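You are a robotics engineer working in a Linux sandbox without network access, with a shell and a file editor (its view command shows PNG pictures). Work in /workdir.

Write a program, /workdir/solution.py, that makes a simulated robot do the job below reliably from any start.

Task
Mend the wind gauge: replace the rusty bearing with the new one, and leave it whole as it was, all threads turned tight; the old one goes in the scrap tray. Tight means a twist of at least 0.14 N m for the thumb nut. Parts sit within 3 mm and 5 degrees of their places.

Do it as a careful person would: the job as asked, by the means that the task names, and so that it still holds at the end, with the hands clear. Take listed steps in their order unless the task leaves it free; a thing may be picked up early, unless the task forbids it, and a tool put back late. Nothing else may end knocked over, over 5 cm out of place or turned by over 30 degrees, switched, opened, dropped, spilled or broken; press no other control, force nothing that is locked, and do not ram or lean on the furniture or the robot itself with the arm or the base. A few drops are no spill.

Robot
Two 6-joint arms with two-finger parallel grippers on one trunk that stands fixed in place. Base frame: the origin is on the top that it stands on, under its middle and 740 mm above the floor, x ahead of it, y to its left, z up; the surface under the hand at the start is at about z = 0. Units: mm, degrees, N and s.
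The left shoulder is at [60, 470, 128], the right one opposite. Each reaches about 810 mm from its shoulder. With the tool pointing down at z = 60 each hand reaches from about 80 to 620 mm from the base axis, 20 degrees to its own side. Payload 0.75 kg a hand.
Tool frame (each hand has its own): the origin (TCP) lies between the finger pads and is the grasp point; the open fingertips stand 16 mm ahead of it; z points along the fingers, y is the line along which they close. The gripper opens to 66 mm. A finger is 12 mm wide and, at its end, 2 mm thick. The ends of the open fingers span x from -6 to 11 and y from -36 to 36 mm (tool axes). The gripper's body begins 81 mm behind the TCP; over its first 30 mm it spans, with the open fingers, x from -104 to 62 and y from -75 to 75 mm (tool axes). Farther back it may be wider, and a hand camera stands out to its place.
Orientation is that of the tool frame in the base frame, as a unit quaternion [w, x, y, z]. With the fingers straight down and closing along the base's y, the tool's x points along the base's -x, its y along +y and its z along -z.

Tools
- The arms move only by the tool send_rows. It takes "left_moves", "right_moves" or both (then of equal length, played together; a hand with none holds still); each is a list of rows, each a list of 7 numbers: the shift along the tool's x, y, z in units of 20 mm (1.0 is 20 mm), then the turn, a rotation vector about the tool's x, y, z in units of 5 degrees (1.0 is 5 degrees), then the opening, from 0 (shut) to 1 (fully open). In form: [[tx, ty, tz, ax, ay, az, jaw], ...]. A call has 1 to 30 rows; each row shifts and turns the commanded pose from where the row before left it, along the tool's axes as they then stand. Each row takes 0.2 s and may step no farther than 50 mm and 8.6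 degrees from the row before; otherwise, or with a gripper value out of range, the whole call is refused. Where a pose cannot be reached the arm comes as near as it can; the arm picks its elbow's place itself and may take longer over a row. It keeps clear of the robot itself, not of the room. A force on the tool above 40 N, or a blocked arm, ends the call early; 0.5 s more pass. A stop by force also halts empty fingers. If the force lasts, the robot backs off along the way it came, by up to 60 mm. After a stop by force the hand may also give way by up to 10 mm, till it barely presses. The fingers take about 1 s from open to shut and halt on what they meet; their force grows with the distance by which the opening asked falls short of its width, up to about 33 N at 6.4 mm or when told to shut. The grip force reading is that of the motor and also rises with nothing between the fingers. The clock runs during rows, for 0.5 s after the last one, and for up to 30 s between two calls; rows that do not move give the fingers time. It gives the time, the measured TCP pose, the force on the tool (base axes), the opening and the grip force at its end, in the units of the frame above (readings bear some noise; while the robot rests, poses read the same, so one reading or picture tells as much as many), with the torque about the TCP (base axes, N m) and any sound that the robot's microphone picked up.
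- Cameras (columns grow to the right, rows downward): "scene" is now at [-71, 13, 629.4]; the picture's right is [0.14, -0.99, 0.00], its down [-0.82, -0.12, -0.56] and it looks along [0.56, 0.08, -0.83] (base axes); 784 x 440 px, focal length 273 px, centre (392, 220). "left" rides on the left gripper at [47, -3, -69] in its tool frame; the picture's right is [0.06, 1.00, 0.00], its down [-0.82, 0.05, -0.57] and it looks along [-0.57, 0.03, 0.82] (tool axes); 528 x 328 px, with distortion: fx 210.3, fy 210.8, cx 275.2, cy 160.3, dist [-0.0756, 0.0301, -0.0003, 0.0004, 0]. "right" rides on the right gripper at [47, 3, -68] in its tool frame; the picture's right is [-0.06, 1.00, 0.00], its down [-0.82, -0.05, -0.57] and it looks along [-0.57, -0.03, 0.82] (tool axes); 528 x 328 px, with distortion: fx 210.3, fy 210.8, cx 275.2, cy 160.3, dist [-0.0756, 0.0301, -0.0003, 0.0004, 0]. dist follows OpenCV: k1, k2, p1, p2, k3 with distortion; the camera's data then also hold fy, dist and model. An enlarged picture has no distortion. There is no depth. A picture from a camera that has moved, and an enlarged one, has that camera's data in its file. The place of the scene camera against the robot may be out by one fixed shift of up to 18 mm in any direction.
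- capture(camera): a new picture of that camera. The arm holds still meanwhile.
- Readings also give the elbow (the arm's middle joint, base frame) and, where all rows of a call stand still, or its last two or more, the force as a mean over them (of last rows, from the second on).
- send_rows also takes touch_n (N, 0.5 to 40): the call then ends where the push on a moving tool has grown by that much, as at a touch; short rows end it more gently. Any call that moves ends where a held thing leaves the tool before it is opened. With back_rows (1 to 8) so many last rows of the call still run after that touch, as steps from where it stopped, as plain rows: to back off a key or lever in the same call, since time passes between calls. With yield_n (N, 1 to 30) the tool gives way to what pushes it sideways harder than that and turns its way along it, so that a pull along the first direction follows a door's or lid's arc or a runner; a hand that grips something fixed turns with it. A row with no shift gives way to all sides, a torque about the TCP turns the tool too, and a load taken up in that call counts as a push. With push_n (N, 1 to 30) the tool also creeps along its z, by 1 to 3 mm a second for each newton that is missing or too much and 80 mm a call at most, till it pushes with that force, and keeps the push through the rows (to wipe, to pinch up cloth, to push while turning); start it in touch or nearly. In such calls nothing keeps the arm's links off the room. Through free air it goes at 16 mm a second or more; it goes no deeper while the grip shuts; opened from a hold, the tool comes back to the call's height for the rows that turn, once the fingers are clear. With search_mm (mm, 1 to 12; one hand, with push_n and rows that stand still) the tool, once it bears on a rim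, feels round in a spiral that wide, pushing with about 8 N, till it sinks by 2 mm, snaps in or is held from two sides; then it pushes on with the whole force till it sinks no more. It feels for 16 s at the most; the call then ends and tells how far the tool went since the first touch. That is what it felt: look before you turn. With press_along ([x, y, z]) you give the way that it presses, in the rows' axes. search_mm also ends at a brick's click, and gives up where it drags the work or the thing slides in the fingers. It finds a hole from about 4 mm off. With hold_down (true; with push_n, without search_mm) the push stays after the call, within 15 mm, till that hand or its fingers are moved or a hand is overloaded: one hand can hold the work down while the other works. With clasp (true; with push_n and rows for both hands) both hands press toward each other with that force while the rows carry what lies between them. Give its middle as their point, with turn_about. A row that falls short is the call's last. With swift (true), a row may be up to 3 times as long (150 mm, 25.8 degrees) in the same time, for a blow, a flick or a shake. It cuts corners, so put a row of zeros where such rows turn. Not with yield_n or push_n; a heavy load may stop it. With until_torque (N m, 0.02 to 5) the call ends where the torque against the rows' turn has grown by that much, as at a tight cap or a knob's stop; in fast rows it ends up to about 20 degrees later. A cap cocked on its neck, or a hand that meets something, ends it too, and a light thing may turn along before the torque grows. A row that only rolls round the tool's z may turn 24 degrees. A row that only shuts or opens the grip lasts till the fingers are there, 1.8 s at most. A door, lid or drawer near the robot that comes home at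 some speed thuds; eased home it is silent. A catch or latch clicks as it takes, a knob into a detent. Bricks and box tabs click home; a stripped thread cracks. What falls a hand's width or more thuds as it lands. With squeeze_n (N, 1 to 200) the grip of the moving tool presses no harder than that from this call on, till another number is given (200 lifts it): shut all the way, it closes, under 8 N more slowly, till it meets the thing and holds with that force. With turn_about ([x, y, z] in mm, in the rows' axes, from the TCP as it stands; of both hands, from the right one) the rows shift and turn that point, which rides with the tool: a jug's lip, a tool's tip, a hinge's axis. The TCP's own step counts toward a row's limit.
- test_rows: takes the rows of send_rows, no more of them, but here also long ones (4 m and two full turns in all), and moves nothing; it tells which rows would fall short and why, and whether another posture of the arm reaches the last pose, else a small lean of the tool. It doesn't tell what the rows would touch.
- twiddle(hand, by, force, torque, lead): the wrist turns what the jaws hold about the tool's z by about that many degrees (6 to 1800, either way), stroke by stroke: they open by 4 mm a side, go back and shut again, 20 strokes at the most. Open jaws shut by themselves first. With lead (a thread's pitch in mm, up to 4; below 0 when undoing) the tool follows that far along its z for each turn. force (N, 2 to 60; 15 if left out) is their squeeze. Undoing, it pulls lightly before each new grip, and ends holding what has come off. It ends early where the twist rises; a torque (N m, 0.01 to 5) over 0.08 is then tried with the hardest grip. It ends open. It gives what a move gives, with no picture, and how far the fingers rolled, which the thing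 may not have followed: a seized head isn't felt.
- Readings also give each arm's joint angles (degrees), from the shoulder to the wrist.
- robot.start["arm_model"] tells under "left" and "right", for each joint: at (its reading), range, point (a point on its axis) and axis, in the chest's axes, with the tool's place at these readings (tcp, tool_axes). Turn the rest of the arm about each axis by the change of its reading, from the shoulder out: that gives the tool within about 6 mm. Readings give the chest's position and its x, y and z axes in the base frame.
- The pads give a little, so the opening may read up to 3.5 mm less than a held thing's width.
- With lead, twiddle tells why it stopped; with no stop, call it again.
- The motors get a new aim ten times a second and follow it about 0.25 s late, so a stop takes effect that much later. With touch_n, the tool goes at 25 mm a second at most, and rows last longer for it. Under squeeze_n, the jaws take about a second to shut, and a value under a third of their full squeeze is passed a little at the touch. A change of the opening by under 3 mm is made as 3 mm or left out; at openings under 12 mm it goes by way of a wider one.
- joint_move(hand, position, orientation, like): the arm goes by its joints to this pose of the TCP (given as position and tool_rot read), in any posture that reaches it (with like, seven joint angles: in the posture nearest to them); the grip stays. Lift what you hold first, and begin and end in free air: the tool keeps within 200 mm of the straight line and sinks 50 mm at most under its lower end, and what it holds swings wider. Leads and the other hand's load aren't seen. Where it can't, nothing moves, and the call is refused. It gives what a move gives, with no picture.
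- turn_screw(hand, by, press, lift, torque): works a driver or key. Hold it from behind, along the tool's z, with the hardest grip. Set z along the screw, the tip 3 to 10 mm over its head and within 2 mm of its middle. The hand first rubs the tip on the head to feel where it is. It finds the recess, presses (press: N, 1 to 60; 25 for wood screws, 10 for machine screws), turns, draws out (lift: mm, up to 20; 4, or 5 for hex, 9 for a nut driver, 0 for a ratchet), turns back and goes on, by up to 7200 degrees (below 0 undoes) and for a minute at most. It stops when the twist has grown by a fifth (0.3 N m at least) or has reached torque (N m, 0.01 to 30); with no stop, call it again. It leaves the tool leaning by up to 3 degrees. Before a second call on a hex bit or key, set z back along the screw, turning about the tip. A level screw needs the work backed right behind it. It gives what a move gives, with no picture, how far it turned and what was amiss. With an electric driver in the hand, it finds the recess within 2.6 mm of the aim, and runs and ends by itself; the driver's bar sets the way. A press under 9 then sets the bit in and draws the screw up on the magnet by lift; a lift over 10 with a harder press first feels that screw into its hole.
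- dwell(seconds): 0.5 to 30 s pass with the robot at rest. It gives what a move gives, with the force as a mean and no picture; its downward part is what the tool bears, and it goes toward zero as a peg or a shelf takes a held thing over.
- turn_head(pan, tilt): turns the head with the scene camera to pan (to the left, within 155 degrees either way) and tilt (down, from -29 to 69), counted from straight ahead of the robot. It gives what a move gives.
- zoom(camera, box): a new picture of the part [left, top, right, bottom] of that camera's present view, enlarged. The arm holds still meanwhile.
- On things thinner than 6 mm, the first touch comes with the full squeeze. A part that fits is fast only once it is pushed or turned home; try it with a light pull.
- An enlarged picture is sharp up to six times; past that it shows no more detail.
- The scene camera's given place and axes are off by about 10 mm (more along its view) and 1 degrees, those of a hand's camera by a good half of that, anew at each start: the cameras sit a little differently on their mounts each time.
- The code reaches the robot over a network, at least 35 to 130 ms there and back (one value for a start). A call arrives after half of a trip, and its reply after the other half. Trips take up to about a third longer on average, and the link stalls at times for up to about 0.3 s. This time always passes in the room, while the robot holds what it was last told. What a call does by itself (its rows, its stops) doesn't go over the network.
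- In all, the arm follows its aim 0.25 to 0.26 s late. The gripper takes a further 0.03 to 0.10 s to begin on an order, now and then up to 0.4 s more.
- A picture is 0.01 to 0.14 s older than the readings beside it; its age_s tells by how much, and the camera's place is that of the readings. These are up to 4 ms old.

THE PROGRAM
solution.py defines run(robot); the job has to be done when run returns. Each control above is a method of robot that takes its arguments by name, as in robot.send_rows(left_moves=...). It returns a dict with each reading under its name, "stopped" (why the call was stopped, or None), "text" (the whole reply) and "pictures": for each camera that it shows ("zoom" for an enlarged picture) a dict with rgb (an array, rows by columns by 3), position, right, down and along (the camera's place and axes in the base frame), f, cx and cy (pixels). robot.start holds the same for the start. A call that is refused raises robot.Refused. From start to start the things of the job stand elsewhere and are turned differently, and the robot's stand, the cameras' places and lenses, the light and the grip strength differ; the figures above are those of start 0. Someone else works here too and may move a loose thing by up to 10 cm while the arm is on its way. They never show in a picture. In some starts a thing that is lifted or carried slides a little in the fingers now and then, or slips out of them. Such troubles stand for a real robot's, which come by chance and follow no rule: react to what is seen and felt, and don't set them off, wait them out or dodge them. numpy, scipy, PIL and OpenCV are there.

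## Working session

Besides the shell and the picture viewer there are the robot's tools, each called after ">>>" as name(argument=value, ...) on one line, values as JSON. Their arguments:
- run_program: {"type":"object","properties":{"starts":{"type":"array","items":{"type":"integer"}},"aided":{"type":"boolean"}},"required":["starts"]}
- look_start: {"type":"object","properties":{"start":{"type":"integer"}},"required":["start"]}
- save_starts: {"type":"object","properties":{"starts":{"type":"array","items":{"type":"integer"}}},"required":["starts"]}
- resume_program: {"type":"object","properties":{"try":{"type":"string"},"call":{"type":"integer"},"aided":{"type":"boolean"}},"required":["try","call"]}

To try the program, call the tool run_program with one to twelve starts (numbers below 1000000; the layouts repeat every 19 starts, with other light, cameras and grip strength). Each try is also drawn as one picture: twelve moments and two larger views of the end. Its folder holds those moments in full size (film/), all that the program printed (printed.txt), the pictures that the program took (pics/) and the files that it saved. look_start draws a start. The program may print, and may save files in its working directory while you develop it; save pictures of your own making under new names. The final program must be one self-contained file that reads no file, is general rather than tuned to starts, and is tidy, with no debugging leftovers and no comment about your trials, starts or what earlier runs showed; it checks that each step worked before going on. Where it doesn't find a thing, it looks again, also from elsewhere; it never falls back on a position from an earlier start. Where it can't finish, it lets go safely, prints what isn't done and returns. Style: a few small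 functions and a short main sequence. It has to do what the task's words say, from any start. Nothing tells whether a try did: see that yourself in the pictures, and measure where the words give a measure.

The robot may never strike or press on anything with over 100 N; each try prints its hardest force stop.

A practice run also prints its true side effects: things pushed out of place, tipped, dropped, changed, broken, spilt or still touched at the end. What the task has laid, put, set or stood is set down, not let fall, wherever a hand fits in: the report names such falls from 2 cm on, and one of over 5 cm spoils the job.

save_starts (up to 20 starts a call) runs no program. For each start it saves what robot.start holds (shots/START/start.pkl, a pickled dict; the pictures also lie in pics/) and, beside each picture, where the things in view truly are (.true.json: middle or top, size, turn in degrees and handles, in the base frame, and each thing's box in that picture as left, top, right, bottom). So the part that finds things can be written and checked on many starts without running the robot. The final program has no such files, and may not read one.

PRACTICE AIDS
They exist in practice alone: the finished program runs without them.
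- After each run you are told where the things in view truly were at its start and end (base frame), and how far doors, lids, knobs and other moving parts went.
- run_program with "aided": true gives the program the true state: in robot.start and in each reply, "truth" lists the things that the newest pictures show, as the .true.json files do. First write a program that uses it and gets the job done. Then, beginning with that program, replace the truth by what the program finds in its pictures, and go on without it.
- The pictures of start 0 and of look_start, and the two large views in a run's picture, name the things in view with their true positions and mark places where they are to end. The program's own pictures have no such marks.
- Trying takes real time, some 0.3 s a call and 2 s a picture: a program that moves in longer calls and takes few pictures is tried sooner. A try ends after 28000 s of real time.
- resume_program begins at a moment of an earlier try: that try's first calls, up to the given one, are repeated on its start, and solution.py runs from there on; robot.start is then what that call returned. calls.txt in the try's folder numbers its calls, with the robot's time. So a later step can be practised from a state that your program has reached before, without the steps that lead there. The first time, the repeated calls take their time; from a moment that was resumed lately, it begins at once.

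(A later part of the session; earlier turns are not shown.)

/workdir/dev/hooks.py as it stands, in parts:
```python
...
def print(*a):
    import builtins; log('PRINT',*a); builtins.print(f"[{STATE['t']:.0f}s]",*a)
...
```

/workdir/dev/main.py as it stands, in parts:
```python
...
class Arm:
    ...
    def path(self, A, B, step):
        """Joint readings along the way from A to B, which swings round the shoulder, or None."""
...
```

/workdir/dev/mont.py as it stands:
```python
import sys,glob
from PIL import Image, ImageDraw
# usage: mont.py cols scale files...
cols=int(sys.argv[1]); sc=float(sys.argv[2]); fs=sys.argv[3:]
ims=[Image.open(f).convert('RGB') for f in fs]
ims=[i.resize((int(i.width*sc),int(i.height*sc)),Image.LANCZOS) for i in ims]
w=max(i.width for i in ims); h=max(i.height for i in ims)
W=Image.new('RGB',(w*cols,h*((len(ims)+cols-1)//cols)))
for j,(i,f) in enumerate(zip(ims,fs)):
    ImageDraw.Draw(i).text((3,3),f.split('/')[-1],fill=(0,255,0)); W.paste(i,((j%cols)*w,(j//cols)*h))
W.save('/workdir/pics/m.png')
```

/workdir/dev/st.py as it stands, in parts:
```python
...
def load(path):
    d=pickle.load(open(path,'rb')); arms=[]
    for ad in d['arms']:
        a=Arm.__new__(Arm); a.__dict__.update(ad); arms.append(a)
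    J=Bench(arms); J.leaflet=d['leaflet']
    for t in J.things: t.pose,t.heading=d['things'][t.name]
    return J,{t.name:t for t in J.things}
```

>>> run_program(starts=[9100,9101,9102,9103,9104,9105,9106,9107,9108,9109,9110,9111])

```text
start 9100: the program ran to its end; ended at 902 s after 586 calls; force stops 0; side effects: none; picture: runs/039_start9100/film.png
truly, at the start (base frame, mm): new bearing middle [147.0, 166.0, 7.0], turned 104.0 degrees; wind vane middle [276.0, 116.0, 97.0], turned -90.0 degrees; long spacer middle [276.0, 110.0, 114.0], turned -90.0 degrees; brass bush middle [276.0, 110.0, 136.0], turned -90.0 degrees; cup rotor middle [274.0, 95.0, 162.0], turned -90.0 degrees; rain hood middle [276.0, 110.0, 174.0], turned -90.0 degrees; thumb nut middle [276.0, 110.0, 192.0], turned -90.0 degrees; rusty bearing middle [276.0, 110.0, 67.0], turned -90.0 degrees; scrap tray top [226.0, -220.0, 4.0], turned -90.0 degrees; scrap tray middle [226.0, -220.0, 15.0], turned -90.0 degrees; leaflet middle [498.0, 442.0, 133.0], turned -82.0 degrees
truly, at the end (base frame, mm): new bearing middle [276.0, 109.0, 67.0], turned 151.0 degrees; wind vane middle [276.0, 116.0, 97.0], turned -90.0 degrees; long spacer middle [276.0, 110.0, 114.0], turned -83.0 degrees; brass bush middle [276.0, 110.0, 136.0], turned -129.0 degrees; cup rotor middle [274.0, 95.0, 162.0], turned -89.0 degrees; rain hood middle [276.0, 110.0, 174.0], turned -85.0 degrees; thumb nut middle [276.0, 110.0, 192.0], turned 137.0 degrees; rusty bearing middle [228.0, -220.0, 11.0], turned 22.0 degrees; scrap tray top [226.0, -220.0, 4.0], turned -90.0 degrees; leaflet middle [498.0, 442.0, 133.0], turned -82.0 degrees; scrap tray middle [226.0, -220.0, 15.0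], turned -90.0 degrees
The wind gauge is mended.

start 9101: the program ran to its end; ended at 989 s after 657 calls; force stops 0; side effects: none; picture: runs/039_start9101/film.png
truly, at the start (base frame, mm): new bearing middle [34.0, 307.0, 7.0], turned 136.0 degrees; wind vane middle [276.0, 166.0, 97.0], turned -90.0 degrees; long spacer middle [276.0, 160.0, 114.0], turned -90.0 degrees; brass bush middle [276.0, 160.0, 136.0], turned -90.0 degrees; cup rotor middle [274.0, 145.0, 162.0], turned -90.0 degrees; rain hood middle [276.0, 160.0, 174.0], turned -90.0 degrees; thumb nut middle [276.0, 160.0, 192.0], turned -90.0 degrees; rusty bearing middle [276.0, 160.0, 67.0], turned -90.0 degrees; scrap tray top [226.0, -170.0, 4.0], turned -90.0 degrees; leaflet middle [520.0, 423.0, 133.0], turned -75.0 degrees; scrap tray middle [226.0, -170.0, 15.0], turned -90.0 degrees
truly, at the end (base frame, mm): new bearing middle [276.0, 160.0, 67.0], turned -52.0 degrees; wind vane middle [276.0, 166.0, 97.0], turned -90.0 degrees; long spacer middle [276.0, 160.0, 114.0], turned -80.0 degrees; brass bush middle [276.0, 160.0, 136.0], turned -114.0 degrees; cup rotor middle [274.0, 144.0, 162.0], turned -90.0 degrees; rain hood middle [276.0, 160.0, 174.0], turned -72.0 degrees; thumb nut middle [276.0, 160.0, 192.0], turned 156.0 degrees; rusty bearing middle [227.0, -168.0, 11.0], turned 22.0 degrees; scrap tray top [226.0, -170.0, 4.0], turned -90.0 degrees; leaflet middle [520.0, 423.0, 133.0], turned -75.0 degrees
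Starting over: the new bearing slipped out.
The wind gauge is mended.

start 9102: the program ran to its end; ended at 1016 s after 644 calls; force stops 0; side effects: none; picture: runs/039_start9102/film.png
truly, at the start (base frame, mm): new bearing middle [261.0, 274.0, 7.0], turned -24.0 degrees; wind vane middle [226.0, 66.0, 97.0], turned -90.0 degrees; long spacer middle [226.0, 60.0, 114.0], turned -90.0 degrees; brass bush middle [226.0, 60.0, 136.0], turned -90.0 degrees; cup rotor middle [224.0, 45.0, 162.0], turned -90.0 degrees; rain hood middle [226.0, 60.0, 174.0], turned -90.0 degrees; thumb nut middle [226.0, 60.0, 192.0], turned -90.0 degrees; rusty bearing middle [226.0, 60.0, 67.0], turned -90.0 degrees; scrap tray top [176.0, -270.0, 4.0], turned -90.0 degrees; scrap tray middle [176.0, -270.0, 15.0], turned -90.0 degrees; leaflet middle [465.0, 438.0, 133.0], turned -95.0 degrees
truly, at the end (base frame, mm): new bearing middle [226.0, 59.0, 67.0], turned -12.0 degrees; wind vane middle [226.0, 66.0, 97.0], turned -91.0 degrees; long spacer middle [226.0, 60.0, 114.0], turned -92.0 degrees; brass bush middle [226.0, 60.0, 136.0], turned -92.0 degrees; cup rotor middle [224.0, 45.0, 162.0], turned -90.0 degrees; rain hood middle [226.0, 60.0, 174.0], turned -51.0 degrees; thumb nut middle [226.0, 60.0, 192.0], turned 141.0 degrees; rusty bearing middle [175.0, -270.0, 11.0], turned -10.0 degrees; scrap tray top [176.0, -270.0, 4.0], turned -90.0 degrees; leaflet middle [465.0, 438.0, 133.0], turned -95.0 degrees; scrap tray middle [176.0, -270.0, 15.0], turned -90.0 degrees
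The wind gauge is mended.

start 9103: the program ran to its end; ended at 928 s after 625 calls; force stops 0; side effects: none; picture: runs/039_start9103/film.png
truly, at the start (base frame, mm): new bearing middle [75.0, 272.0, 7.0], turned 36.0 degrees; wind vane middle [226.0, 166.0, 97.0], turned -90.0 degrees; long spacer middle [226.0, 160.0, 114.0], turned -90.0 degrees; brass bush middle [226.0, 160.0, 136.0], turned -90.0 degrees; cup rotor middle [224.0, 145.0, 162.0], turned -90.0 degrees; rain hood middle [226.0, 160.0, 174.0], turned -90.0 degrees; thumb nut middle [226.0, 160.0, 192.0], turned -90.0 degrees; rusty bearing middle [226.0, 160.0, 67.0], turned -90.0 degrees; scrap tray top [176.0, -170.0, 4.0], turned -90.0 degrees; leaflet middle [485.0, 425.0, 133.0], turned -81.0 degrees
truly, at the end (base frame, mm): new bearing middle [226.0, 160.0, 67.0], turned 140.0 degrees; wind vane middle [226.0, 166.0, 97.0], turned -89.0 degrees; long spacer middle [226.0, 160.0, 114.0], turned -70.0 degrees; brass bush middle [226.0, 160.0, 136.0], turned -71.0 degrees; cup rotor middle [224.0, 145.0, 162.0], turned -90.0 degrees; rain hood middle [226.0, 160.0, 174.0], turned -20.0 degrees; thumb nut middle [226.0, 160.0, 192.0], turned 143.0 degrees; rusty bearing middle [178.0, -172.0, 11.0], turned 0.0 degrees; scrap tray top [175.0, -172.0, 4.0], turned -90.0 degrees; leaflet middle [485.0, 425.0, 133.0], turned -81.0 degrees
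The wind gauge is mended.

start 9104: the program ran to its end; ended at 1165 s after 829 calls; force stops 0; side effects: none; picture: runs/039_start9104/film.png
truly, at the start (base frame, mm): new bearing middle [196.0, 348.0, 7.0], turned 146.0 degrees; wind vane middle [226.0, 116.0, 97.0], turned -90.0 degrees; long spacer middle [226.0, 110.0, 114.0], turned -90.0 degrees; brass bush middle [226.0, 110.0, 136.0], turned -90.0 degrees; cup rotor middle [224.0, 95.0, 162.0], turned -90.0 degrees; rain hood middle [226.0, 110.0, 174.0], turned -90.0 degrees; thumb nut middle [226.0, 110.0, 192.0], turned -90.0 degrees; rusty bearing middle [226.0, 110.0, 67.0], turned -90.0 degrees; scrap tray top [176.0, -220.0, 4.0], turned -90.0 degrees; leaflet middle [413.0, 414.0, 133.0], turned -90.0 degrees; scrap tray middle [176.0, -220.0, 15.0], turned -90.0 degrees
truly, at the end (base frame, mm): new bearing middle [226.0, 110.0, 67.0], turned -136.0 degrees; wind vane middle [226.0, 116.0, 97.0], turned -90.0 degrees; long spacer middle [226.0, 110.0, 114.0], turned -85.0 degrees; brass bush middle [226.0, 110.0, 136.0], turned -92.0 degrees; cup rotor middle [224.0, 94.0, 162.0], turned -90.0 degrees; rain hood middle [226.0, 110.0, 174.0], turned -85.0 degrees; thumb nut middle [226.0, 110.0, 192.0], turned 139.0 degrees; rusty bearing middle [181.0, -216.0, 11.0], turned -35.0 degrees; scrap tray top [176.0, -213.0, 4.0], turned -90.0 degrees; leaflet middle [413.0, 414.0, 133.0], turned -90.0 degrees
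The wind gauge is mended.

start 9105: the program ran to its end; ended at 1018 s after 672 calls; force stops 0; side effects: none; picture: runs/039_start9105/film.png
truly, at the start (base frame, mm): new bearing middle [185.0, 314.0, 7.0], turned -170.0 degrees; wind vane middle [276.0, 116.0, 97.0], turned -90.0 degrees; long spacer middle [276.0, 110.0, 114.0], turned -90.0 degrees; brass bush middle [276.0, 110.0, 136.0], turned -90.0 degrees; cup rotor middle [274.0, 95.0, 162.0], turned -90.0 degrees; rain hood middle [276.0, 110.0, 174.0], turned -90.0 degrees; thumb nut middle [276.0, 110.0, 192.0], turned -90.0 degrees; rusty bearing middle [276.0, 110.0, 67.0], turned -90.0 degrees; scrap tray top [226.0, -220.0, 4.0], turned -90.0 degrees; leaflet middle [478.0, 513.0, 133.0], turned -87.0 degrees; scrap tray middle [226.0, -220.0, 15.0], turned -90.0 degrees
truly, at the end (base frame, mm): new bearing middle [276.0, 110.0, 67.0], turned -94.0 degrees; wind vane middle [276.0, 116.0, 97.0], turned -89.0 degrees; long spacer middle [276.0, 110.0, 114.0], turned -80.0 degrees; brass bush middle [276.0, 109.0, 136.0], turned -100.0 degrees; cup rotor middle [274.0, 95.0, 162.0], turned -90.0 degrees; rain hood middle [276.0, 110.0, 174.0], turned -20.0 degrees; thumb nut middle [276.0, 110.0, 192.0], turned 163.0 degrees; rusty bearing middle [233.0, -221.0, 11.0], turned 11.0 degrees; scrap tray top [226.0, -220.0, 4.0], turned -90.0 degrees; leaflet middle [478.0, 513.0, 133.0], turned -87.0 degrees; scrap tray middle [226.0, -220.0, 15.0], turned -90.0 degrees
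Starting over: the rotor isn't where it was.
The wind gauge is mended.

start 9106: the program ran to its end; ended at 1040 s after 646 calls; force stops 0; side effects: none; picture: runs/039_start9106/film.png
truly, at the start (base frame, mm): new bearing middle [57.0, 278.0, 7.0], turned -73.0 degrees; wind vane middle [226.0, 66.0, 97.0], turned -90.0 degrees; long spacer middle [226.0, 60.0, 114.0], turned -90.0 degrees; brass bush middle [226.0, 60.0, 136.0], turned -90.0 degrees; cup rotor middle [224.0, 45.0, 162.0], turned -90.0 degrees; rain hood middle [226.0, 60.0, 174.0], turned -90.0 degrees; thumb nut middle [226.0, 60.0, 192.0], turned -90.0 degrees; rusty bearing middle [226.0, 60.0, 67.0], turned -90.0 degrees; scrap tray top [176.0, -270.0, 4.0], turned -90.0 degrees; scrap tray middle [176.0, -270.0, 15.0], turned -90.0 degrees; leaflet middle [392.0, 515.0, 133.0], turned -93.0 degrees
truly, at the end (base frame, mm): new bearing middle [226.0, 60.0, 67.0], turned 43.0 degrees; wind vane middle [226.0, 65.0, 97.0], turned -90.0 degrees; long spacer middle [226.0, 60.0, 114.0], turned -71.0 degrees; brass bush middle [226.0, 59.0, 136.0], turned -71.0 degrees; cup rotor middle [224.0, 44.0, 162.0], turned -90.0 degrees; rain hood middle [226.0, 60.0, 174.0], turned -107.0 degrees; thumb nut middle [226.0, 60.0, 192.0], turned 135.0 degrees; rusty bearing middle [176.0, -268.0, 11.0], turned 9.0 degrees; scrap tray top [176.0, -270.0, 4.0], turned -90.0 degrees; leaflet middle [392.0, 515.0, 133.0], turned -93.0 degrees; scrap tray middle [176.0, -270.0, 15.0], turned -90.0 degrees
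Starting over: the rusty bearing slipped out.
Starting over: the hood isn't where it was.
The wind gauge is mended.

start 9107: the program ran to its end; ended at 872 s after 574 calls; force stops 0; side effects: none; picture: runs/039_start9107/film.png
truly, at the start (base frame, mm): new bearing middle [394.0, 121.0, 7.0], turned 10.0 degrees; wind vane middle [226.0, 166.0, 97.0], turned -90.0 degrees; long spacer middle [226.0, 160.0, 114.0], turned -90.0 degrees; brass bush middle [226.0, 160.0, 136.0], turned -90.0 degrees; cup rotor middle [224.0, 145.0, 162.0], turned -90.0 degrees; rain hood middle [226.0, 160.0, 174.0], turned -90.0 degrees; thumb nut middle [226.0, 160.0, 192.0], turned -90.0 degrees; rusty bearing middle [226.0, 160.0, 67.0], turned -90.0 degrees; scrap tray top [176.0, -170.0, 4.0], turned -90.0 degrees; leaflet middle [505.0, 444.0, 133.0], turned -86.0 degrees
truly, at the end (base frame, mm): new bearing middle [226.0, 160.0, 67.0], turned 9.0 degrees; wind vane middle [226.0, 166.0, 97.0], turned -89.0 degrees; long spacer middle [226.0, 160.0, 114.0], turned -74.0 degrees; brass bush middle [226.0, 160.0, 136.0], turned -83.0 degrees; cup rotor middle [225.0, 145.0, 162.0], turned -87.0 degrees; rain hood middle [226.0, 160.0, 174.0], turned -20.0 degrees; thumb nut middle [226.0, 160.0, 192.0], turned 152.0 degrees; rusty bearing middle [178.0, -171.0, 11.0], turned 0.0 degrees; scrap tray top [176.0, -170.0, 4.0], turned -90.0 degrees; leaflet middle [505.0, 444.0, 133.0], turned -86.0 degrees
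The wind gauge is mended.

start 9108: the program ran to its end; ended at 985 s after 633 calls; force stops 0; side effects: none; picture: runs/039_start9108/film.png
truly, at the start (base frame, mm): new bearing middle [169.0, 380.0, 7.0], turned -35.0 degrees; wind vane middle [226.0, 66.0, 97.0], turned -90.0 degrees; long spacer middle [226.0, 60.0, 114.0], turned -90.0 degrees; brass bush middle [226.0, 60.0, 136.0], turned -90.0 degrees; cup rotor middle [224.0, 45.0, 162.0], turned -90.0 degrees; rain hood middle [226.0, 60.0, 174.0], turned -90.0 degrees; thumb nut middle [226.0, 60.0, 192.0], turned -90.0 degrees; rusty bearing middle [226.0, 60.0, 67.0], turned -90.0 degrees; scrap tray top [176.0, -270.0, 4.0], turned -90.0 degrees; scrap tray middle [176.0, -270.0, 15.0], turned -90.0 degrees; leaflet middle [419.0, 496.0, 133.0], turned -80.0 degrees
truly, at the end (base frame, mm): new bearing middle [226.0, 60.0, 67.0], turned -124.0 degrees; wind vane middle [226.0, 66.0, 97.0], turned -89.0 degrees; long spacer middle [226.0, 60.0, 114.0], turned -81.0 degrees; brass bush middle [226.0, 60.0, 136.0], turned -84.0 degrees; cup rotor middle [224.0, 44.0, 162.0], turned -90.0 degrees; rain hood middle [226.0, 60.0, 174.0], turned 153.0 degrees; thumb nut middle [226.0, 60.0, 192.0], turned 132.0 degrees; rusty bearing middle [173.0, -273.0, 11.0], turned 11.0 degrees; scrap tray top [175.0, -274.0, 4.0], turned -90.0 degrees; leaflet middle [419.0, 496.0, 133.0], turned -80.0 degrees; scrap tray middle [175.0, -274.0, 15.0], turned -90.0 degrees
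Starting over: the left arm was stopped.
Starting over: the left arm was stopped.
Starting over: the hood isn't where it was.
The wind gauge is mended.

start 9109: the program ran to its end; ended at 956 s after 624 calls; force stops 0; side effects: none; picture: runs/039_start9109/film.png
truly, at the start (base frame, mm): new bearing middle [198.0, 399.0, 7.0], turned -62.0 degrees; wind vane middle [276.0, 116.0, 97.0], turned -90.0 degrees; long spacer middle [276.0, 110.0, 114.0], turned -90.0 degrees; brass bush middle [276.0, 110.0, 136.0], turned -90.0 degrees; cup rotor middle [274.0, 95.0, 162.0], turned -90.0 degrees; rain hood middle [276.0, 110.0, 174.0], turned -90.0 degrees; thumb nut middle [276.0, 110.0, 192.0], turned -90.0 degrees; rusty bearing middle [276.0, 110.0, 67.0], turned -90.0 degrees; scrap tray top [226.0, -220.0, 4.0], turned -90.0 degrees; leaflet middle [470.0, 488.0, 133.0], turned -93.0 degrees; scrap tray middle [226.0, -220.0, 15.0], turned -90.0 degrees
truly, at the end (base frame, mm): new bearing middle [277.0, 110.0, 67.0], turned 164.0 degrees; wind vane middle [276.0, 116.0, 97.0], turned -89.0 degrees; long spacer middle [276.0, 109.0, 114.0], turned -62.0 degrees; brass bush middle [276.0, 110.0, 136.0], turned -117.0 degrees; cup rotor middle [275.0, 95.0, 162.0], turned -87.0 degrees; rain hood middle [276.0, 110.0, 174.0], turned -8.0 degrees; thumb nut middle [276.0, 110.0, 192.0], turned 139.0 degrees; rusty bearing middle [233.0, -221.0, 11.0], turned 28.0 degrees; scrap tray top [225.0, -222.0, 4.0], turned -90.0 degrees; leaflet middle [470.0, 488.0, 133.0], turned -93.0 degrees; scrap tray middle [225.0, -222.0, 15.0], turned -90.0 degrees
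Starting over: the left arm was stopped.
The wind gauge is mended.

start 9110: the program ran to its end; ended at 1135 s after 752 calls; force stops 0; side effects: none; picture: runs/039_start9110/film.png
truly, at the start (base frame, mm): new bearing middle [142.0, 289.0, 7.0], turned 145.0 degrees; wind vane middle [326.0, -34.0, 97.0], turned -90.0 degrees; long spacer middle [326.0, -40.0, 114.0], turned -90.0 degrees; brass bush middle [326.0, -40.0, 136.0], turned -90.0 degrees; cup rotor middle [324.0, -55.0, 162.0], turned -90.0 degrees; rain hood middle [326.0, -40.0, 174.0], turned -90.0 degrees; thumb nut middle [326.0, -40.0, 192.0], turned -90.0 degrees; rusty bearing middle [326.0, -40.0, 67.0], turned -90.0 degrees; scrap tray top [276.0, -370.0, 4.0], turned -90.0 degrees; leaflet middle [510.0, 403.0, 133.0], turned -81.0 degrees; scrap tray middle [276.0, -370.0, 15.0], turned -90.0 degrees
truly, at the end (base frame, mm): new bearing middle [326.0, -40.0, 67.0], turned -175.0 degrees; wind vane middle [326.0, -34.0, 97.0], turned -90.0 degrees; long spacer middle [326.0, -40.0, 114.0], turned -59.0 degrees; brass bush middle [327.0, -40.0, 136.0], turned -101.0 degrees; cup rotor middle [324.0, -55.0, 162.0], turned -90.0 degrees; rain hood middle [326.0, -39.0, 174.0], turned -80.0 degrees; thumb nut middle [326.0, -40.0, 192.0], turned 141.0 degrees; rusty bearing middle [279.0, -370.0, 11.0], turned -142.0 degrees; scrap tray top [276.0, -370.0, 4.0], turned -90.0 degrees; scrap tray middle [276.0, -370.0, 15.0], turned -90.0 degrees; leaflet middle [510.0, 403.0, 133.0], turned -81.0 degrees
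The wind gauge is mended.

start 9111: the program ran to its end; ended at 998 s after 634 calls; force stops 0; side effects: none; picture: runs/039_start9111/film.png
truly, at the start (base frame, mm): new bearing middle [294.0, 202.0, 7.0], turned 76.0 degrees; wind vane middle [226.0, 66.0, 97.0], turned -90.0 degrees; long spacer middle [226.0, 60.0, 114.0], turned -90.0 degrees; brass bush middle [226.0, 60.0, 136.0], turned -90.0 degrees; cup rotor middle [224.0, 45.0, 162.0], turned -90.0 degrees; rain hood middle [226.0, 60.0, 174.0], turned -90.0 degrees; thumb nut middle [226.0, 60.0, 192.0], turned -90.0 degrees; rusty bearing middle [226.0, 60.0, 67.0], turned -90.0 degrees; scrap tray top [176.0, -270.0, 4.0], turned -90.0 degrees; scrap tray middle [176.0, -270.0, 15.0], turned -90.0 degrees
truly, at the end (base frame, mm): new bearing middle [226.0, 60.0, 67.0], turned 25.0 degrees; wind vane middle [226.0, 66.0, 97.0], turned -89.0 degrees; long spacer middle [226.0, 60.0, 114.0], turned -59.0 degrees; brass bush middle [226.0, 60.0, 136.0], turned -68.0 degrees; cup rotor middle [224.0, 44.0, 162.0], turned -91.0 degrees; rain hood middle [226.0, 60.0, 174.0], turned -52.0 degrees; thumb nut middle [226.0, 60.0, 192.0], turned 140.0 degrees; rusty bearing middle [178.0, -273.0, 11.0], turned 12.0 degrees; scrap tray top [175.0, -273.0, 4.0], turned -90.0 degrees; leaflet middle [466.0, 486.0, 133.0], turned -92.0 degrees; scrap tray middle [175.0, -273.0, 15.0], turned -90.0 degrees
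Starting over: the vane isn't where it was.
The wind gauge is mended.
```

```bash
cd /workdir && cmp solution.py dev/main.py; python3 - <<'E'
import glob,json,os,numpy as np
for s in (9104,):
    fs=sorted(glob.glob(f'/workdir/runs/039_start{s}/pics/*.json'),key=lambda f:int(os.path.basename(f).split('_')[0]))
    last=None;out=[]
    for f in fs:
        n=int(os.path.basename(f).split('_')[0]); p=np.array(json.load(open(f))['position'])
        if n<40: continue
        if last is None or np.linalg.norm(p[:2]-last[:2])>40: out.append(f"{n} {p.round().astype(int).tolist()}")
        last=p
    print(' | '.join(out))
E
```

```text
40 [277, 209, 348] | 43 [139, 204, 335] | 45 [155, 257, 282] | 52 [-75, 6, 624] | 61 [208, 150, 300] | 156 [224, 58, 294] | 161 [232, 340, 122] | 173 [290, 150, 244] | 186 [381, 38, 84] | 199 [212, 167, 273] | 210 [331, 57, 110] | 223 [198, 176, 240] | 235 [306, 11, 92] | 247 [193, 184, 205] | 259 [248, -54, 90] | 271 [186, 175, 180] | 282 [208, 6, 84] | 300 [240, 39, 168] | 314 [258, -219, 129] | 334 [249, 402, 104] | 346 [201, 181, 261] | 382 [210, 6, 113] | 394 [187, 174, 265] | 626 [264, -51, 113] | 639 [194, 185, 263] | 665 [308, 7, 117] | 677 [200, 174, 274] | 698 [322, 59, 132] | 712 [210, 158, 288] | 738 [373, 33, 106] | 753 [286, 161, 262] | 773 [234, 338, 140] | 788 [231, 61, 295] | 880 [184, 131, 296] | 883 [155, 256, 283]
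```

>>> run_program(starts=[9112,9113,9114,9115,9116,9117,9118,9123,9133,9137,9142,9156])

```text
start 9112: the program ran to its end; ended at 994 s after 657 calls; force stops 0; side effects: none; picture: runs/040_start9112/film.png
truly, at the start (base frame, mm): new bearing middle [233.0, 248.0, 7.0], turned 80.0 degrees; wind vane middle [226.0, 116.0, 97.0], turned -90.0 degrees; long spacer middle [226.0, 110.0, 114.0], turned -90.0 degrees; brass bush middle [226.0, 110.0, 136.0], turned -90.0 degrees; cup rotor middle [224.0, 95.0, 162.0], turned -90.0 degrees; rain hood middle [226.0, 110.0, 174.0], turned -90.0 degrees; thumb nut middle [226.0, 110.0, 192.0], turned -90.0 degrees; rusty bearing middle [226.0, 110.0, 67.0], turned -90.0 degrees; scrap tray top [176.0, -220.0, 4.0], turned -90.0 degrees; leaflet middle [436.0, 494.0, 133.0], turned -79.0 degrees; scrap tray middle [176.0, -220.0, 15.0], turned -90.0 degrees
truly, at the end (base frame, mm): new bearing middle [226.0, 109.0, 67.0], turned 130.0 degrees; wind vane middle [226.0, 116.0, 97.0], turned -90.0 degrees; long spacer middle [226.0, 110.0, 114.0], turned -82.0 degrees; brass bush middle [226.0, 110.0, 136.0], turned -81.0 degrees; cup rotor middle [224.0, 94.0, 162.0], turned -90.0 degrees; rain hood middle [226.0, 110.0, 174.0], turned -20.0 degrees; thumb nut middle [226.0, 110.0, 192.0], turned 60.0 degrees; rusty bearing middle [178.0, -220.0, 11.0], turned -10.0 degrees; scrap tray top [176.0, -220.0, 4.0], turned -90.0 degrees; leaflet middle [436.0, 494.0, 133.0], turned -79.0 degrees
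Starting over: the nut isn't where it was.
The wind gauge is mended.

start 9113: the program ran to its end; ended at 948 s after 605 calls; force stops 0; side effects: none; picture: runs/040_start9113/film.png
truly, at the start (base frame, mm): new bearing middle [273.0, 246.0, 7.0], turned -125.0 degrees; wind vane middle [276.0, 116.0, 97.0], turned -90.0 degrees; long spacer middle [276.0, 110.0, 114.0], turned -90.0 degrees; brass bush middle [276.0, 110.0, 136.0], turned -90.0 degrees; cup rotor middle [274.0, 95.0, 162.0], turned -90.0 degrees; rain hood middle [276.0, 110.0, 174.0], turned -90.0 degrees; thumb nut middle [276.0, 110.0, 192.0], turned -90.0 degrees; rusty bearing middle [276.0, 110.0, 67.0], turned -90.0 degrees; scrap tray top [226.0, -220.0, 4.0], turned -90.0 degrees; scrap tray middle [226.0, -220.0, 15.0], turned -90.0 degrees; leaflet middle [420.0, 543.0, 133.0], turned -86.0 degrees
truly, at the end (base frame, mm): new bearing middle [277.0, 110.0, 67.0], turned -174.0 degrees; wind vane middle [276.0, 116.0, 97.0], turned -89.0 degrees; long spacer middle [276.0, 110.0, 114.0], turned -72.0 degrees; brass bush middle [276.0, 110.0, 136.0], turned -110.0 degrees; cup rotor middle [274.0, 95.0, 162.0], turned -90.0 degrees; rain hood middle [276.0, 110.0, 174.0], turned -73.0 degrees; thumb nut middle [276.0, 110.0, 192.0], turned 145.0 degrees; rusty bearing middle [225.0, -221.0, 11.0], turned 12.0 degrees; scrap tray top [226.0, -220.0, 4.0], turned -90.0 degrees; leaflet middle [420.0, 543.0, 133.0], turned -86.0 degrees; scrap tray middle [226.0, -220.0, 15.0], turned -90.0 degrees
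The wind gauge is mended.

start 9114: the program ran to its end; ended at 921 s after 590 calls; force stops 0; side effects: none; picture: runs/040_start9114/film.png
truly, at the start (base frame, mm): new bearing middle [165.0, 363.0, 7.0], turned -19.0 degrees; wind vane middle [276.0, 166.0, 97.0], turned -90.0 degrees; long spacer middle [276.0, 160.0, 114.0], turned -90.0 degrees; brass bush middle [276.0, 160.0, 136.0], turned -90.0 degrees; cup rotor middle [274.0, 145.0, 162.0], turned -90.0 degrees; rain hood middle [276.0, 160.0, 174.0], turned -90.0 degrees; thumb nut middle [276.0, 160.0, 192.0], turned -90.0 degrees; rusty bearing middle [276.0, 160.0, 67.0], turned -90.0 degrees; scrap tray top [226.0, -170.0, 4.0], turned -90.0 degrees; leaflet middle [505.0, 485.0, 133.0], turned -76.0 degrees; scrap tray middle [226.0, -170.0, 15.0], turned -90.0 degrees
truly, at the end (base frame, mm): new bearing middle [276.0, 160.0, 67.0], turned 88.0 degrees; wind vane middle [276.0, 166.0, 97.0], turned -89.0 degrees; long spacer middle [276.0, 159.0, 114.0], turned -73.0 degrees; brass bush middle [276.0, 159.0, 136.0], turned -117.0 degrees; cup rotor middle [274.0, 144.0, 162.0], turned -91.0 degrees; rain hood middle [276.0, 160.0, 174.0], turned -19.0 degrees; thumb nut middle [276.0, 160.0, 192.0], turned 152.0 degrees; rusty bearing middle [227.0, -170.0, 11.0], turned 22.0 degrees; scrap tray top [226.0, -170.0, 4.0], turned -90.0 degrees; leaflet middle [505.0, 485.0, 133.0], turned -76.0 degrees
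The wind gauge is mended.

start 9115: the program ran to its end; ended at 1018 s after 630 calls; force stops 0; side effects: none; picture: runs/040_start9115/film.png
truly, at the start (base frame, mm): new bearing middle [103.0, 301.0, 7.0], turned -24.0 degrees; wind vane middle [326.0, 66.0, 97.0], turned -90.0 degrees; long spacer middle [326.0, 60.0, 114.0], turned -90.0 degrees; brass bush middle [326.0, 60.0, 136.0], turned -90.0 degrees; cup rotor middle [324.0, 45.0, 162.0], turned -90.0 degrees; rain hood middle [326.0, 60.0, 174.0], turned -90.0 degrees; thumb nut middle [326.0, 60.0, 192.0], turned -90.0 degrees; rusty bearing middle [326.0, 60.0, 67.0], turned -90.0 degrees; scrap tray top [276.0, -270.0, 4.0], turned -90.0 degrees; scrap tray middle [276.0, -270.0, 15.0], turned -90.0 degrees
truly, at the end (base frame, mm): new bearing middle [326.0, 59.0, 67.0], turned 99.0 degrees; wind vane middle [326.0, 66.0, 97.0], turned -89.0 degrees; long spacer middle [327.0, 60.0, 114.0], turned -82.0 degrees; brass bush middle [327.0, 60.0, 136.0], turned -102.0 degrees; cup rotor middle [325.0, 45.0, 162.0], turned -89.0 degrees; rain hood middle [326.0, 60.0, 174.0], turned -88.0 degrees; thumb nut middle [326.0, 60.0, 192.0], turned 139.0 degrees; rusty bearing middle [276.0, -275.0, 11.0], turned -140.0 degrees; scrap tray top [276.0, -274.0, 4.0], turned -90.0 degrees; leaflet middle [522.0, 489.0, 133.0], turned -97.0 degrees; scrap tray middle [276.0, -274.0, 15.0], turned -90.0 degrees
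Starting over: the left arm was stopped.
The wind gauge is mended.

start 9116: the program ran to its end; ended at 1055 s after 672 calls; force stops 0; side effects: none; picture: runs/040_start9116/film.png
truly, at the start (base frame, mm): new bearing middle [139.0, 344.0, 7.0], turned -160.0 degrees; wind vane middle [276.0, 116.0, 97.0], turned -90.0 degrees; long spacer middle [276.0, 110.0, 114.0], turned -90.0 degrees; brass bush middle [276.0, 110.0, 136.0], turned -90.0 degrees; cup rotor middle [274.0, 95.0, 162.0], turned -90.0 degrees; rain hood middle [276.0, 110.0, 174.0], turned -90.0 degrees; thumb nut middle [276.0, 110.0, 192.0], turned -90.0 degrees; rusty bearing middle [276.0, 110.0, 67.0], turned -90.0 degrees; scrap tray top [226.0, -220.0, 4.0], turned -90.0 degrees; leaflet middle [515.0, 467.0, 133.0], turned -79.0 degrees; scrap tray middle [226.0, -220.0, 15.0], turned -90.0 degrees
truly, at the end (base frame, mm): new bearing middle [276.0, 109.0, 67.0], turned -63.0 degrees; wind vane middle [276.0, 116.0, 97.0], turned -90.0 degrees; long spacer middle [276.0, 110.0, 114.0], turned -21.0 degrees; brass bush middle [276.0, 110.0, 136.0], turned -72.0 degrees; cup rotor middle [275.0, 95.0, 162.0], turned -89.0 degrees; rain hood middle [276.0, 110.0, 174.0], turned -66.0 degrees; thumb nut middle [276.0, 110.0, 192.0], turned 136.0 degrees; rusty bearing middle [228.0, -222.0, 11.0], turned 24.0 degrees; scrap tray top [226.0, -223.0, 4.0], turned -90.0 degrees; leaflet middle [515.0, 467.0, 133.0], turned -79.0 degrees; scrap tray middle [226.0, -223.0, 15.0], turned -90.0 degrees
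Starting over: the left arm was stopped.
Starting over: the spacer isn't where it was.
The wind gauge is mended.

start 9117: the program ran to its end; ended at 1028 s after 628 calls; force stops 0; side effects: none; picture: runs/040_start9117/film.png
truly, at the start (base frame, mm): new bearing middle [129.0, 256.0, 7.0], turned -90.0 degrees; wind vane middle [226.0, 16.0, 97.0], turned -90.0 degrees; long spacer middle [226.0, 10.0, 114.0], turned -90.0 degrees; brass bush middle [226.0, 10.0, 136.0], turned -90.0 degrees; cup rotor middle [224.0, -5.0, 162.0], turned -90.0 degrees; rain hood middle [226.0, 10.0, 174.0], turned -90.0 degrees; thumb nut middle [226.0, 10.0, 192.0], turned -90.0 degrees; rusty bearing middle [226.0, 10.0, 67.0], turned -90.0 degrees; scrap tray top [176.0, -320.0, 4.0], turned -90.0 degrees; scrap tray middle [176.0, -320.0, 15.0], turned -90.0 degrees; leaflet middle [440.0, 367.0, 133.0], turned -94.0 degrees
truly, at the end (base frame, mm): new bearing middle [226.0, 9.0, 67.0], turned -49.0 degrees; wind vane middle [226.0, 16.0, 97.0], turned -90.0 degrees; long spacer middle [226.0, 10.0, 114.0], turned -89.0 degrees; brass bush middle [226.0, 9.0, 136.0], turned -49.0 degrees; cup rotor middle [224.0, -5.0, 162.0], turned -90.0 degrees; rain hood middle [226.0, 10.0, 174.0], turned -54.0 degrees; thumb nut middle [226.0, 10.0, 192.0], turned 146.0 degrees; rusty bearing middle [173.0, -321.0, 11.0], turned 22.0 degrees; scrap tray top [176.0, -322.0, 4.0], turned -90.0 degrees; leaflet middle [440.0, 367.0, 133.0], turned -94.0 degrees; scrap tray middle [176.0, -322.0, 15.0], turned -90.0 degrees
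The wind gauge is mended.

start 9118: the program ran to its end; ended at 1036 s after 647 calls; force stops 0; side effects: none; picture: runs/040_start9118/film.png
truly, at the start (base frame, mm): new bearing middle [181.0, 255.0, 7.0], turned -31.0 degrees; wind vane middle [276.0, 116.0, 97.0], turned -90.0 degrees; long spacer middle [276.0, 110.0, 114.0], turned -90.0 degrees; brass bush middle [276.0, 110.0, 136.0], turned -90.0 degrees; cup rotor middle [274.0, 95.0, 162.0], turned -90.0 degrees; rain hood middle [276.0, 110.0, 174.0], turned -90.0 degrees; thumb nut middle [276.0, 110.0, 192.0], turned -90.0 degrees; rusty bearing middle [276.0, 110.0, 67.0], turned -90.0 degrees; scrap tray top [226.0, -220.0, 4.0], turned -90.0 degrees; leaflet middle [506.0, 390.0, 133.0], turned -91.0 degrees; scrap tray middle [226.0, -220.0, 15.0], turned -90.0 degrees
truly, at the end (base frame, mm): new bearing middle [276.0, 109.0, 67.0], turned 18.0 degrees; wind vane middle [276.0, 116.0, 97.0], turned -90.0 degrees; long spacer middle [276.0, 110.0, 114.0], turned -81.0 degrees; brass bush middle [276.0, 110.0, 136.0], turned -77.0 degrees; cup rotor middle [274.0, 94.0, 162.0], turned -90.0 degrees; rain hood middle [276.0, 110.0, 174.0], turned -74.0 degrees; thumb nut middle [276.0, 110.0, 192.0], turned 144.0 degrees; rusty bearing middle [230.0, -220.0, 11.0], turned 14.0 degrees; scrap tray top [226.0, -220.0, 4.0], turned -90.0 degrees; leaflet middle [506.0, 390.0, 133.0], turned -91.0 degrees; scrap tray middle [226.0, -220.0, 15.0], turned -90.0 degrees
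Starting over: the bush isn't where it was.
The wind gauge is mended.

start 9123: the program ran to its end; ended at 1083 s after 681 calls; force stops 0; side effects: none; picture: runs/040_start9123/film.png
truly, at the start (base frame, mm): new bearing middle [196.0, 348.0, 7.0], turned 146.0 degrees; wind vane middle [226.0, 116.0, 97.0], turned -90.0 degrees; long spacer middle [226.0, 110.0, 114.0], turned -90.0 degrees; brass bush middle [226.0, 110.0, 136.0], turned -90.0 degrees; cup rotor middle [224.0, 95.0, 162.0], turned -90.0 degrees; rain hood middle [226.0, 110.0, 174.0], turned -90.0 degrees; thumb nut middle [226.0, 110.0, 192.0], turned -90.0 degrees; rusty bearing middle [226.0, 110.0, 67.0], turned -90.0 degrees; scrap tray top [176.0, -220.0, 4.0], turned -90.0 degrees; leaflet middle [413.0, 414.0, 133.0], turned -90.0 degrees; scrap tray middle [176.0, -220.0, 15.0], turned -90.0 degrees
truly, at the end (base frame, mm): new bearing middle [226.0, 110.0, 67.0], turned 158.0 degrees; wind vane middle [226.0, 116.0, 97.0], turned -91.0 degrees; long spacer middle [226.0, 110.0, 114.0], turned -89.0 degrees; brass bush middle [226.0, 110.0, 136.0], turned -82.0 degrees; cup rotor middle [224.0, 95.0, 162.0], turned -89.0 degrees; rain hood middle [227.0, 110.0, 174.0], turned -75.0 degrees; thumb nut middle [226.0, 110.0, 192.0], turned 107.0 degrees; rusty bearing middle [175.0, -223.0, 11.0], turned -13.0 degrees; scrap tray top [176.0, -224.0, 4.0], turned -90.0 degrees; leaflet middle [413.0, 414.0, 133.0], turned -90.0 degrees; scrap tray middle [176.0, -224.0, 15.0], turned -90.0 degrees
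Starting over: the vane slipped out.
Starting over: the rusty bearing slipped out.
Starting over: the new bearing isn't where it was.
The wind gauge is mended.

start 9133: the program ran to its end; ended at 1009 s after 635 calls; force stops 0; side effects: none; picture: runs/040_start9133/film.png
truly, at the start (base frame, mm): new bearing middle [165.0, 363.0, 7.0], turned -19.0 degrees; wind vane middle [276.0, 166.0, 97.0], turned -90.0 degrees; long spacer middle [276.0, 160.0, 114.0], turned -90.0 degrees; brass bush middle [276.0, 160.0, 136.0], turned -90.0 degrees; cup rotor middle [274.0, 145.0, 162.0], turned -90.0 degrees; rain hood middle [276.0, 160.0, 174.0], turned -90.0 degrees; thumb nut middle [276.0, 160.0, 192.0], turned -90.0 degrees; rusty bearing middle [276.0, 160.0, 67.0], turned -90.0 degrees; scrap tray top [226.0, -170.0, 4.0], turned -90.0 degrees; leaflet middle [505.0, 485.0, 133.0], turned -76.0 degrees; scrap tray middle [226.0, -170.0, 15.0], turned -90.0 degrees
truly, at the end (base frame, mm): new bearing middle [276.0, 160.0, 67.0], turned 88.0 degrees; wind vane middle [276.0, 166.0, 97.0], turned -89.0 degrees; long spacer middle [276.0, 160.0, 114.0], turned -71.0 degrees; brass bush middle [276.0, 160.0, 136.0], turned -115.0 degrees; cup rotor middle [274.0, 145.0, 162.0], turned -89.0 degrees; rain hood middle [276.0, 160.0, 174.0], turned -80.0 degrees; thumb nut middle [276.0, 160.0, 192.0], turned 154.0 degrees; rusty bearing middle [228.0, -170.0, 11.0], turned 23.0 degrees; scrap tray top [226.0, -170.0, 4.0], turned -90.0 degrees; leaflet middle [505.0, 485.0, 133.0], turned -76.0 degrees
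The wind gauge is mended.

start 9137: the program ran to its end; ended at 965 s after 622 calls; force stops 0; side effects: none; picture: runs/040_start9137/film.png
truly, at the start (base frame, mm): new bearing middle [181.0, 255.0, 7.0], turned -31.0 degrees; wind vane middle [276.0, 116.0, 97.0], turned -90.0 degrees; long spacer middle [276.0, 110.0, 114.0], turned -90.0 degrees; brass bush middle [276.0, 110.0, 136.0], turned -90.0 degrees; cup rotor middle [274.0, 95.0, 162.0], turned -90.0 degrees; rain hood middle [276.0, 110.0, 174.0], turned -90.0 degrees; thumb nut middle [276.0, 110.0, 192.0], turned -90.0 degrees; rusty bearing middle [276.0, 110.0, 67.0], turned -90.0 degrees; scrap tray top [226.0, -220.0, 4.0], turned -90.0 degrees; leaflet middle [506.0, 390.0, 133.0], turned -91.0 degrees; scrap tray middle [226.0, -220.0, 15.0], turned -90.0 degrees
truly, at the end (base frame, mm): new bearing middle [276.0, 110.0, 67.0], turned 53.0 degrees; wind vane middle [276.0, 116.0, 97.0], turned -89.0 degrees; long spacer middle [276.0, 109.0, 114.0], turned -80.0 degrees; brass bush middle [277.0, 110.0, 136.0], turned -101.0 degrees; cup rotor middle [274.0, 95.0, 162.0], turned -89.0 degrees; rain hood middle [276.0, 110.0, 174.0], turned -85.0 degrees; thumb nut middle [276.0, 110.0, 192.0], turned 146.0 degrees; rusty bearing middle [228.0, -220.0, 11.0], turned -137.0 degrees; scrap tray top [226.0, -220.0, 4.0], turned -90.0 degrees; leaflet middle [506.0, 390.0, 133.0], turned -91.0 degrees; scrap tray middle [226.0, -220.0, 15.0], turned -90.0 degrees
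The wind gauge is mended.

start 9142: the program ran to its end; ended at 915 s after 570 calls; force stops 0; side effects: none; picture: runs/040_start9142/film.png
truly, at the start (base frame, mm): new bearing middle [196.0, 348.0, 7.0], turned 146.0 degrees; wind vane middle [226.0, 116.0, 97.0], turned -90.0 degrees; long spacer middle [226.0, 110.0, 114.0], turned -90.0 degrees; brass bush middle [226.0, 110.0, 136.0], turned -90.0 degrees; cup rotor middle [224.0, 95.0, 162.0], turned -90.0 degrees; rain hood middle [226.0, 110.0, 174.0], turned -90.0 degrees; thumb nut middle [226.0, 110.0, 192.0], turned -90.0 degrees; rusty bearing middle [226.0, 110.0, 67.0], turned -90.0 degrees; scrap tray top [176.0, -220.0, 4.0], turned -90.0 degrees; leaflet middle [413.0, 414.0, 133.0], turned -90.0 degrees; scrap tray middle [176.0, -220.0, 15.0], turned -90.0 degrees
truly, at the end (base frame, mm): new bearing middle [226.0, 109.0, 67.0], turned -135.0 degrees; wind vane middle [226.0, 116.0, 97.0], turned -88.0 degrees; long spacer middle [226.0, 110.0, 114.0], turned -71.0 degrees; brass bush middle [226.0, 110.0, 136.0], turned -91.0 degrees; cup rotor middle [224.0, 94.0, 162.0], turned -90.0 degrees; rain hood middle [227.0, 110.0, 174.0], turned -79.0 degrees; thumb nut middle [226.0, 110.0, 192.0], turned 148.0 degrees; rusty bearing middle [181.0, -224.0, 11.0], turned -12.0 degrees; scrap tray top [175.0, -224.0, 4.0], turned -90.0 degrees; leaflet middle [413.0, 414.0, 133.0], turned -90.0 degrees; scrap tray middle [175.0, -224.0, 15.0], turned -90.0 degrees
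The wind gauge is mended.

start 9156: the program ran to its end; ended at 1014 s after 681 calls; force stops 0; side effects: none; picture: runs/040_start9156/film.png
truly, at the start (base frame, mm): new bearing middle [181.0, 255.0, 7.0], turned -31.0 degrees; wind vane middle [276.0, 116.0, 97.0], turned -90.0 degrees; long spacer middle [276.0, 110.0, 114.0], turned -90.0 degrees; brass bush middle [276.0, 110.0, 136.0], turned -90.0 degrees; cup rotor middle [274.0, 95.0, 162.0], turned -90.0 degrees; rain hood middle [276.0, 110.0, 174.0], turned -90.0 degrees; thumb nut middle [276.0, 110.0, 192.0], turned -90.0 degrees; rusty bearing middle [276.0, 110.0, 67.0], turned -90.0 degrees; scrap tray top [226.0, -220.0, 4.0], turned -90.0 degrees; leaflet middle [506.0, 390.0, 133.0], turned -91.0 degrees; scrap tray middle [226.0, -220.0, 15.0], turned -90.0 degrees
truly, at the end (base frame, mm): new bearing middle [276.0, 110.0, 67.0], turned 19.0 degrees; wind vane middle [276.0, 116.0, 97.0], turned -90.0 degrees; long spacer middle [277.0, 110.0, 114.0], turned -60.0 degrees; brass bush middle [276.0, 109.0, 136.0], turned -101.0 degrees; cup rotor middle [274.0, 94.0, 162.0], turned -90.0 degrees; rain hood middle [276.0, 110.0, 174.0], turned -84.0 degrees; thumb nut middle [276.0, 110.0, 192.0], turned 147.0 degrees; rusty bearing middle [204.0, -220.0, 11.0], turned 11.0 degrees; scrap tray top [226.0, -220.0, 4.0], turned -90.0 degrees; leaflet middle [506.0, 390.0, 133.0], turned -91.0 degrees
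The wind gauge is mended.
```

```bash
cd /workdir; P=runs/039_start9104/pics; for f in $(ls $P | grep json | awk -F_ '$1>=380 && $1<=630'); do python3 -c "import json;d=json.load(open('$P/$f'));print('$f'[:3],d['position'],end=' | ')"; done; echo; P2=runs/040_start9156/pics; python3 - <<'E'
import glob,json,os,numpy as np
fs=sorted(glob.glob('/workdir/runs/040_start9156/pics/*.json'),key=lambda f:int(os.path.basename(f).split('_')[0]))
print(' | '.join(f"{os.path.basename(f)[:3]} {np.round(p).astype(int).tolist()}" for f in fs for p in [json.load(open(f))['position']] if p[1]<60 and 270<int(os.path.basename(f).split('_')[0])<400))
E
```

```text
382 [209.6, 6.2, 112.9] | 386 [208.1, 6.4, 78.0] | 391 [212.1, 6.2, 264.3] | 394 [186.6, 174.4, 265.0] | 395 [186.6, 174.4, 265.0] | 397 [185.0, 175.4, 262.9] | 399 [184.8, 176.0, 261.8] | 413 [189.0, 174.7, 171.8] | 414 [189.1, 174.6, 172.0] | 418 [181.5, 171.5, 181.7] | 419 [181.5, 171.4, 181.9] | 426 [180.6, 172.5, 264.1] | 429 [186.5, 175.0, 264.3] | 430 [186.5, 175.0, 264.3] | 435 [187.3, 176.1, 262.5] | 437 [186.1, 176.1, 261.9] | 450 [188.5, 172.8, 175.0] | 451 [188.5, 172.7, 175.2] | 455 [183.7, 172.6, 183.6] | 456 [183.7, 172.5, 183.7] | 461 [180.5, 171.0, 263.0] | 464 [186.6, 176.2, 262.2] | 465 [186.6, 176.3, 262.2] | 467 [185.3, 176.2, 260.1] | 470 [186.2, 175.7, 261.1] | 478 [185.8, 173.4, 169.4] | 479 [185.9, 173.3, 169.5] | 483 [180.7, 172.4, 182.9] | 484 [180.4, 172.0, 183.4] | 489 [181.9, 171.5, 265.5] | 492 [187.5, 175.6, 264.0] | 493 [187.5, 175.7, 264.0] | 495 [186.7, 175.6, 262.4] | 497 [186.3, 175.7, 261.7] | 509 [189.9, 172.9, 170.6] | 510 [190.0, 172.9, 170.8] | 514 [180.3, 170.7, 182.7] | 515 [180.3, 170.6, 182.9] | 523 [180.0, 172.4, 262.7] | 526 [187.6, 175.7, 266.1] | 527 [187.6, 175.7, 266.2] | 530 [187.8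, 175.4, 263.5] | 532 [187.3, 175.9, 261.7] | 547 [187.7, 173.1, 171.1] | 548 [187.7, 173.0, 171.3] | 552 [180.4, 170.0, 180.4] | 553 [180.3, 170.0, 180.7] | 559 [181.2, 174.0, 264.3] | 562 [185.7, 176.1, 263.4] | 563 [185.7, 176.1, 263.4] | 565 [186.9, 176.4, 263.3] | 567 [186.9, 176.6, 262.8] | 580 [186.4, 173.9, 172.7] | 581 [186.5, 173.8, 172.9] | 585 [183.3, 172.9, 181.8] | 586 [183.3, 172.8, 181.9] | 596 [183.6, 173.3, 263.6] | 599 [185.8, 175.0, 266.4] | 600 [185.8, 175.1, 266.4] | 605 [186.9, 175.1, 264.0] | 608 [187.2, 176.0, 263.5] | 619 [188.5, 176.5, 173.9] | 620 [188.6, 176.5, 174.0] | 626 [263.6, -50.6, 112.9] | 628 [261.5, -51.6, 79.9] | 
313 [243, 39, 168] | 314 [243, 38, 167] | 323 [241, 36, 270] | 327 [277, -239, 137] | 328 [276, -239, 137] | 331 [280, -238, 97] | 337 [281, -240, 104]
```

```bash
cd /workdir && P=runs/039_start9104/pics; python3 dev/mont.py 4 0.85 $P/399_zoom.png $P/413_zoom.png $P/414_zoom.png $P/419_zoom.png $P/608_zoom.png $P/619_zoom.png $P/620_zoom.png $P/548_zoom.png && echo ok; cat dev/yaws.py
```

```text
ok
import pickle,sys
# print changes of the true yaw of rotor / vane along a hooked aided run
for d in sys.argv[1:]:
    tr=pickle.load(open(d+'/trace.pkl','rb'))['trace']; last={}; out=[]
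    for n,m,k,r in tr:
        for t in r.get('truth') or []:
            if t['name'] in('cup rotor','wind vane') and 'centre' in t and t['centre'][2]>90:
                y=t['yaw']; p=last.get(t['name'])
                if p and abs(p[1]-y)>=2: out.append(f"{t['name'][-5:]} c{p[0]}->c{n} {p[1]}->{y}")
                last[t['name']]=(n,y)
    print(d[-9:],'; '.join(out))
```

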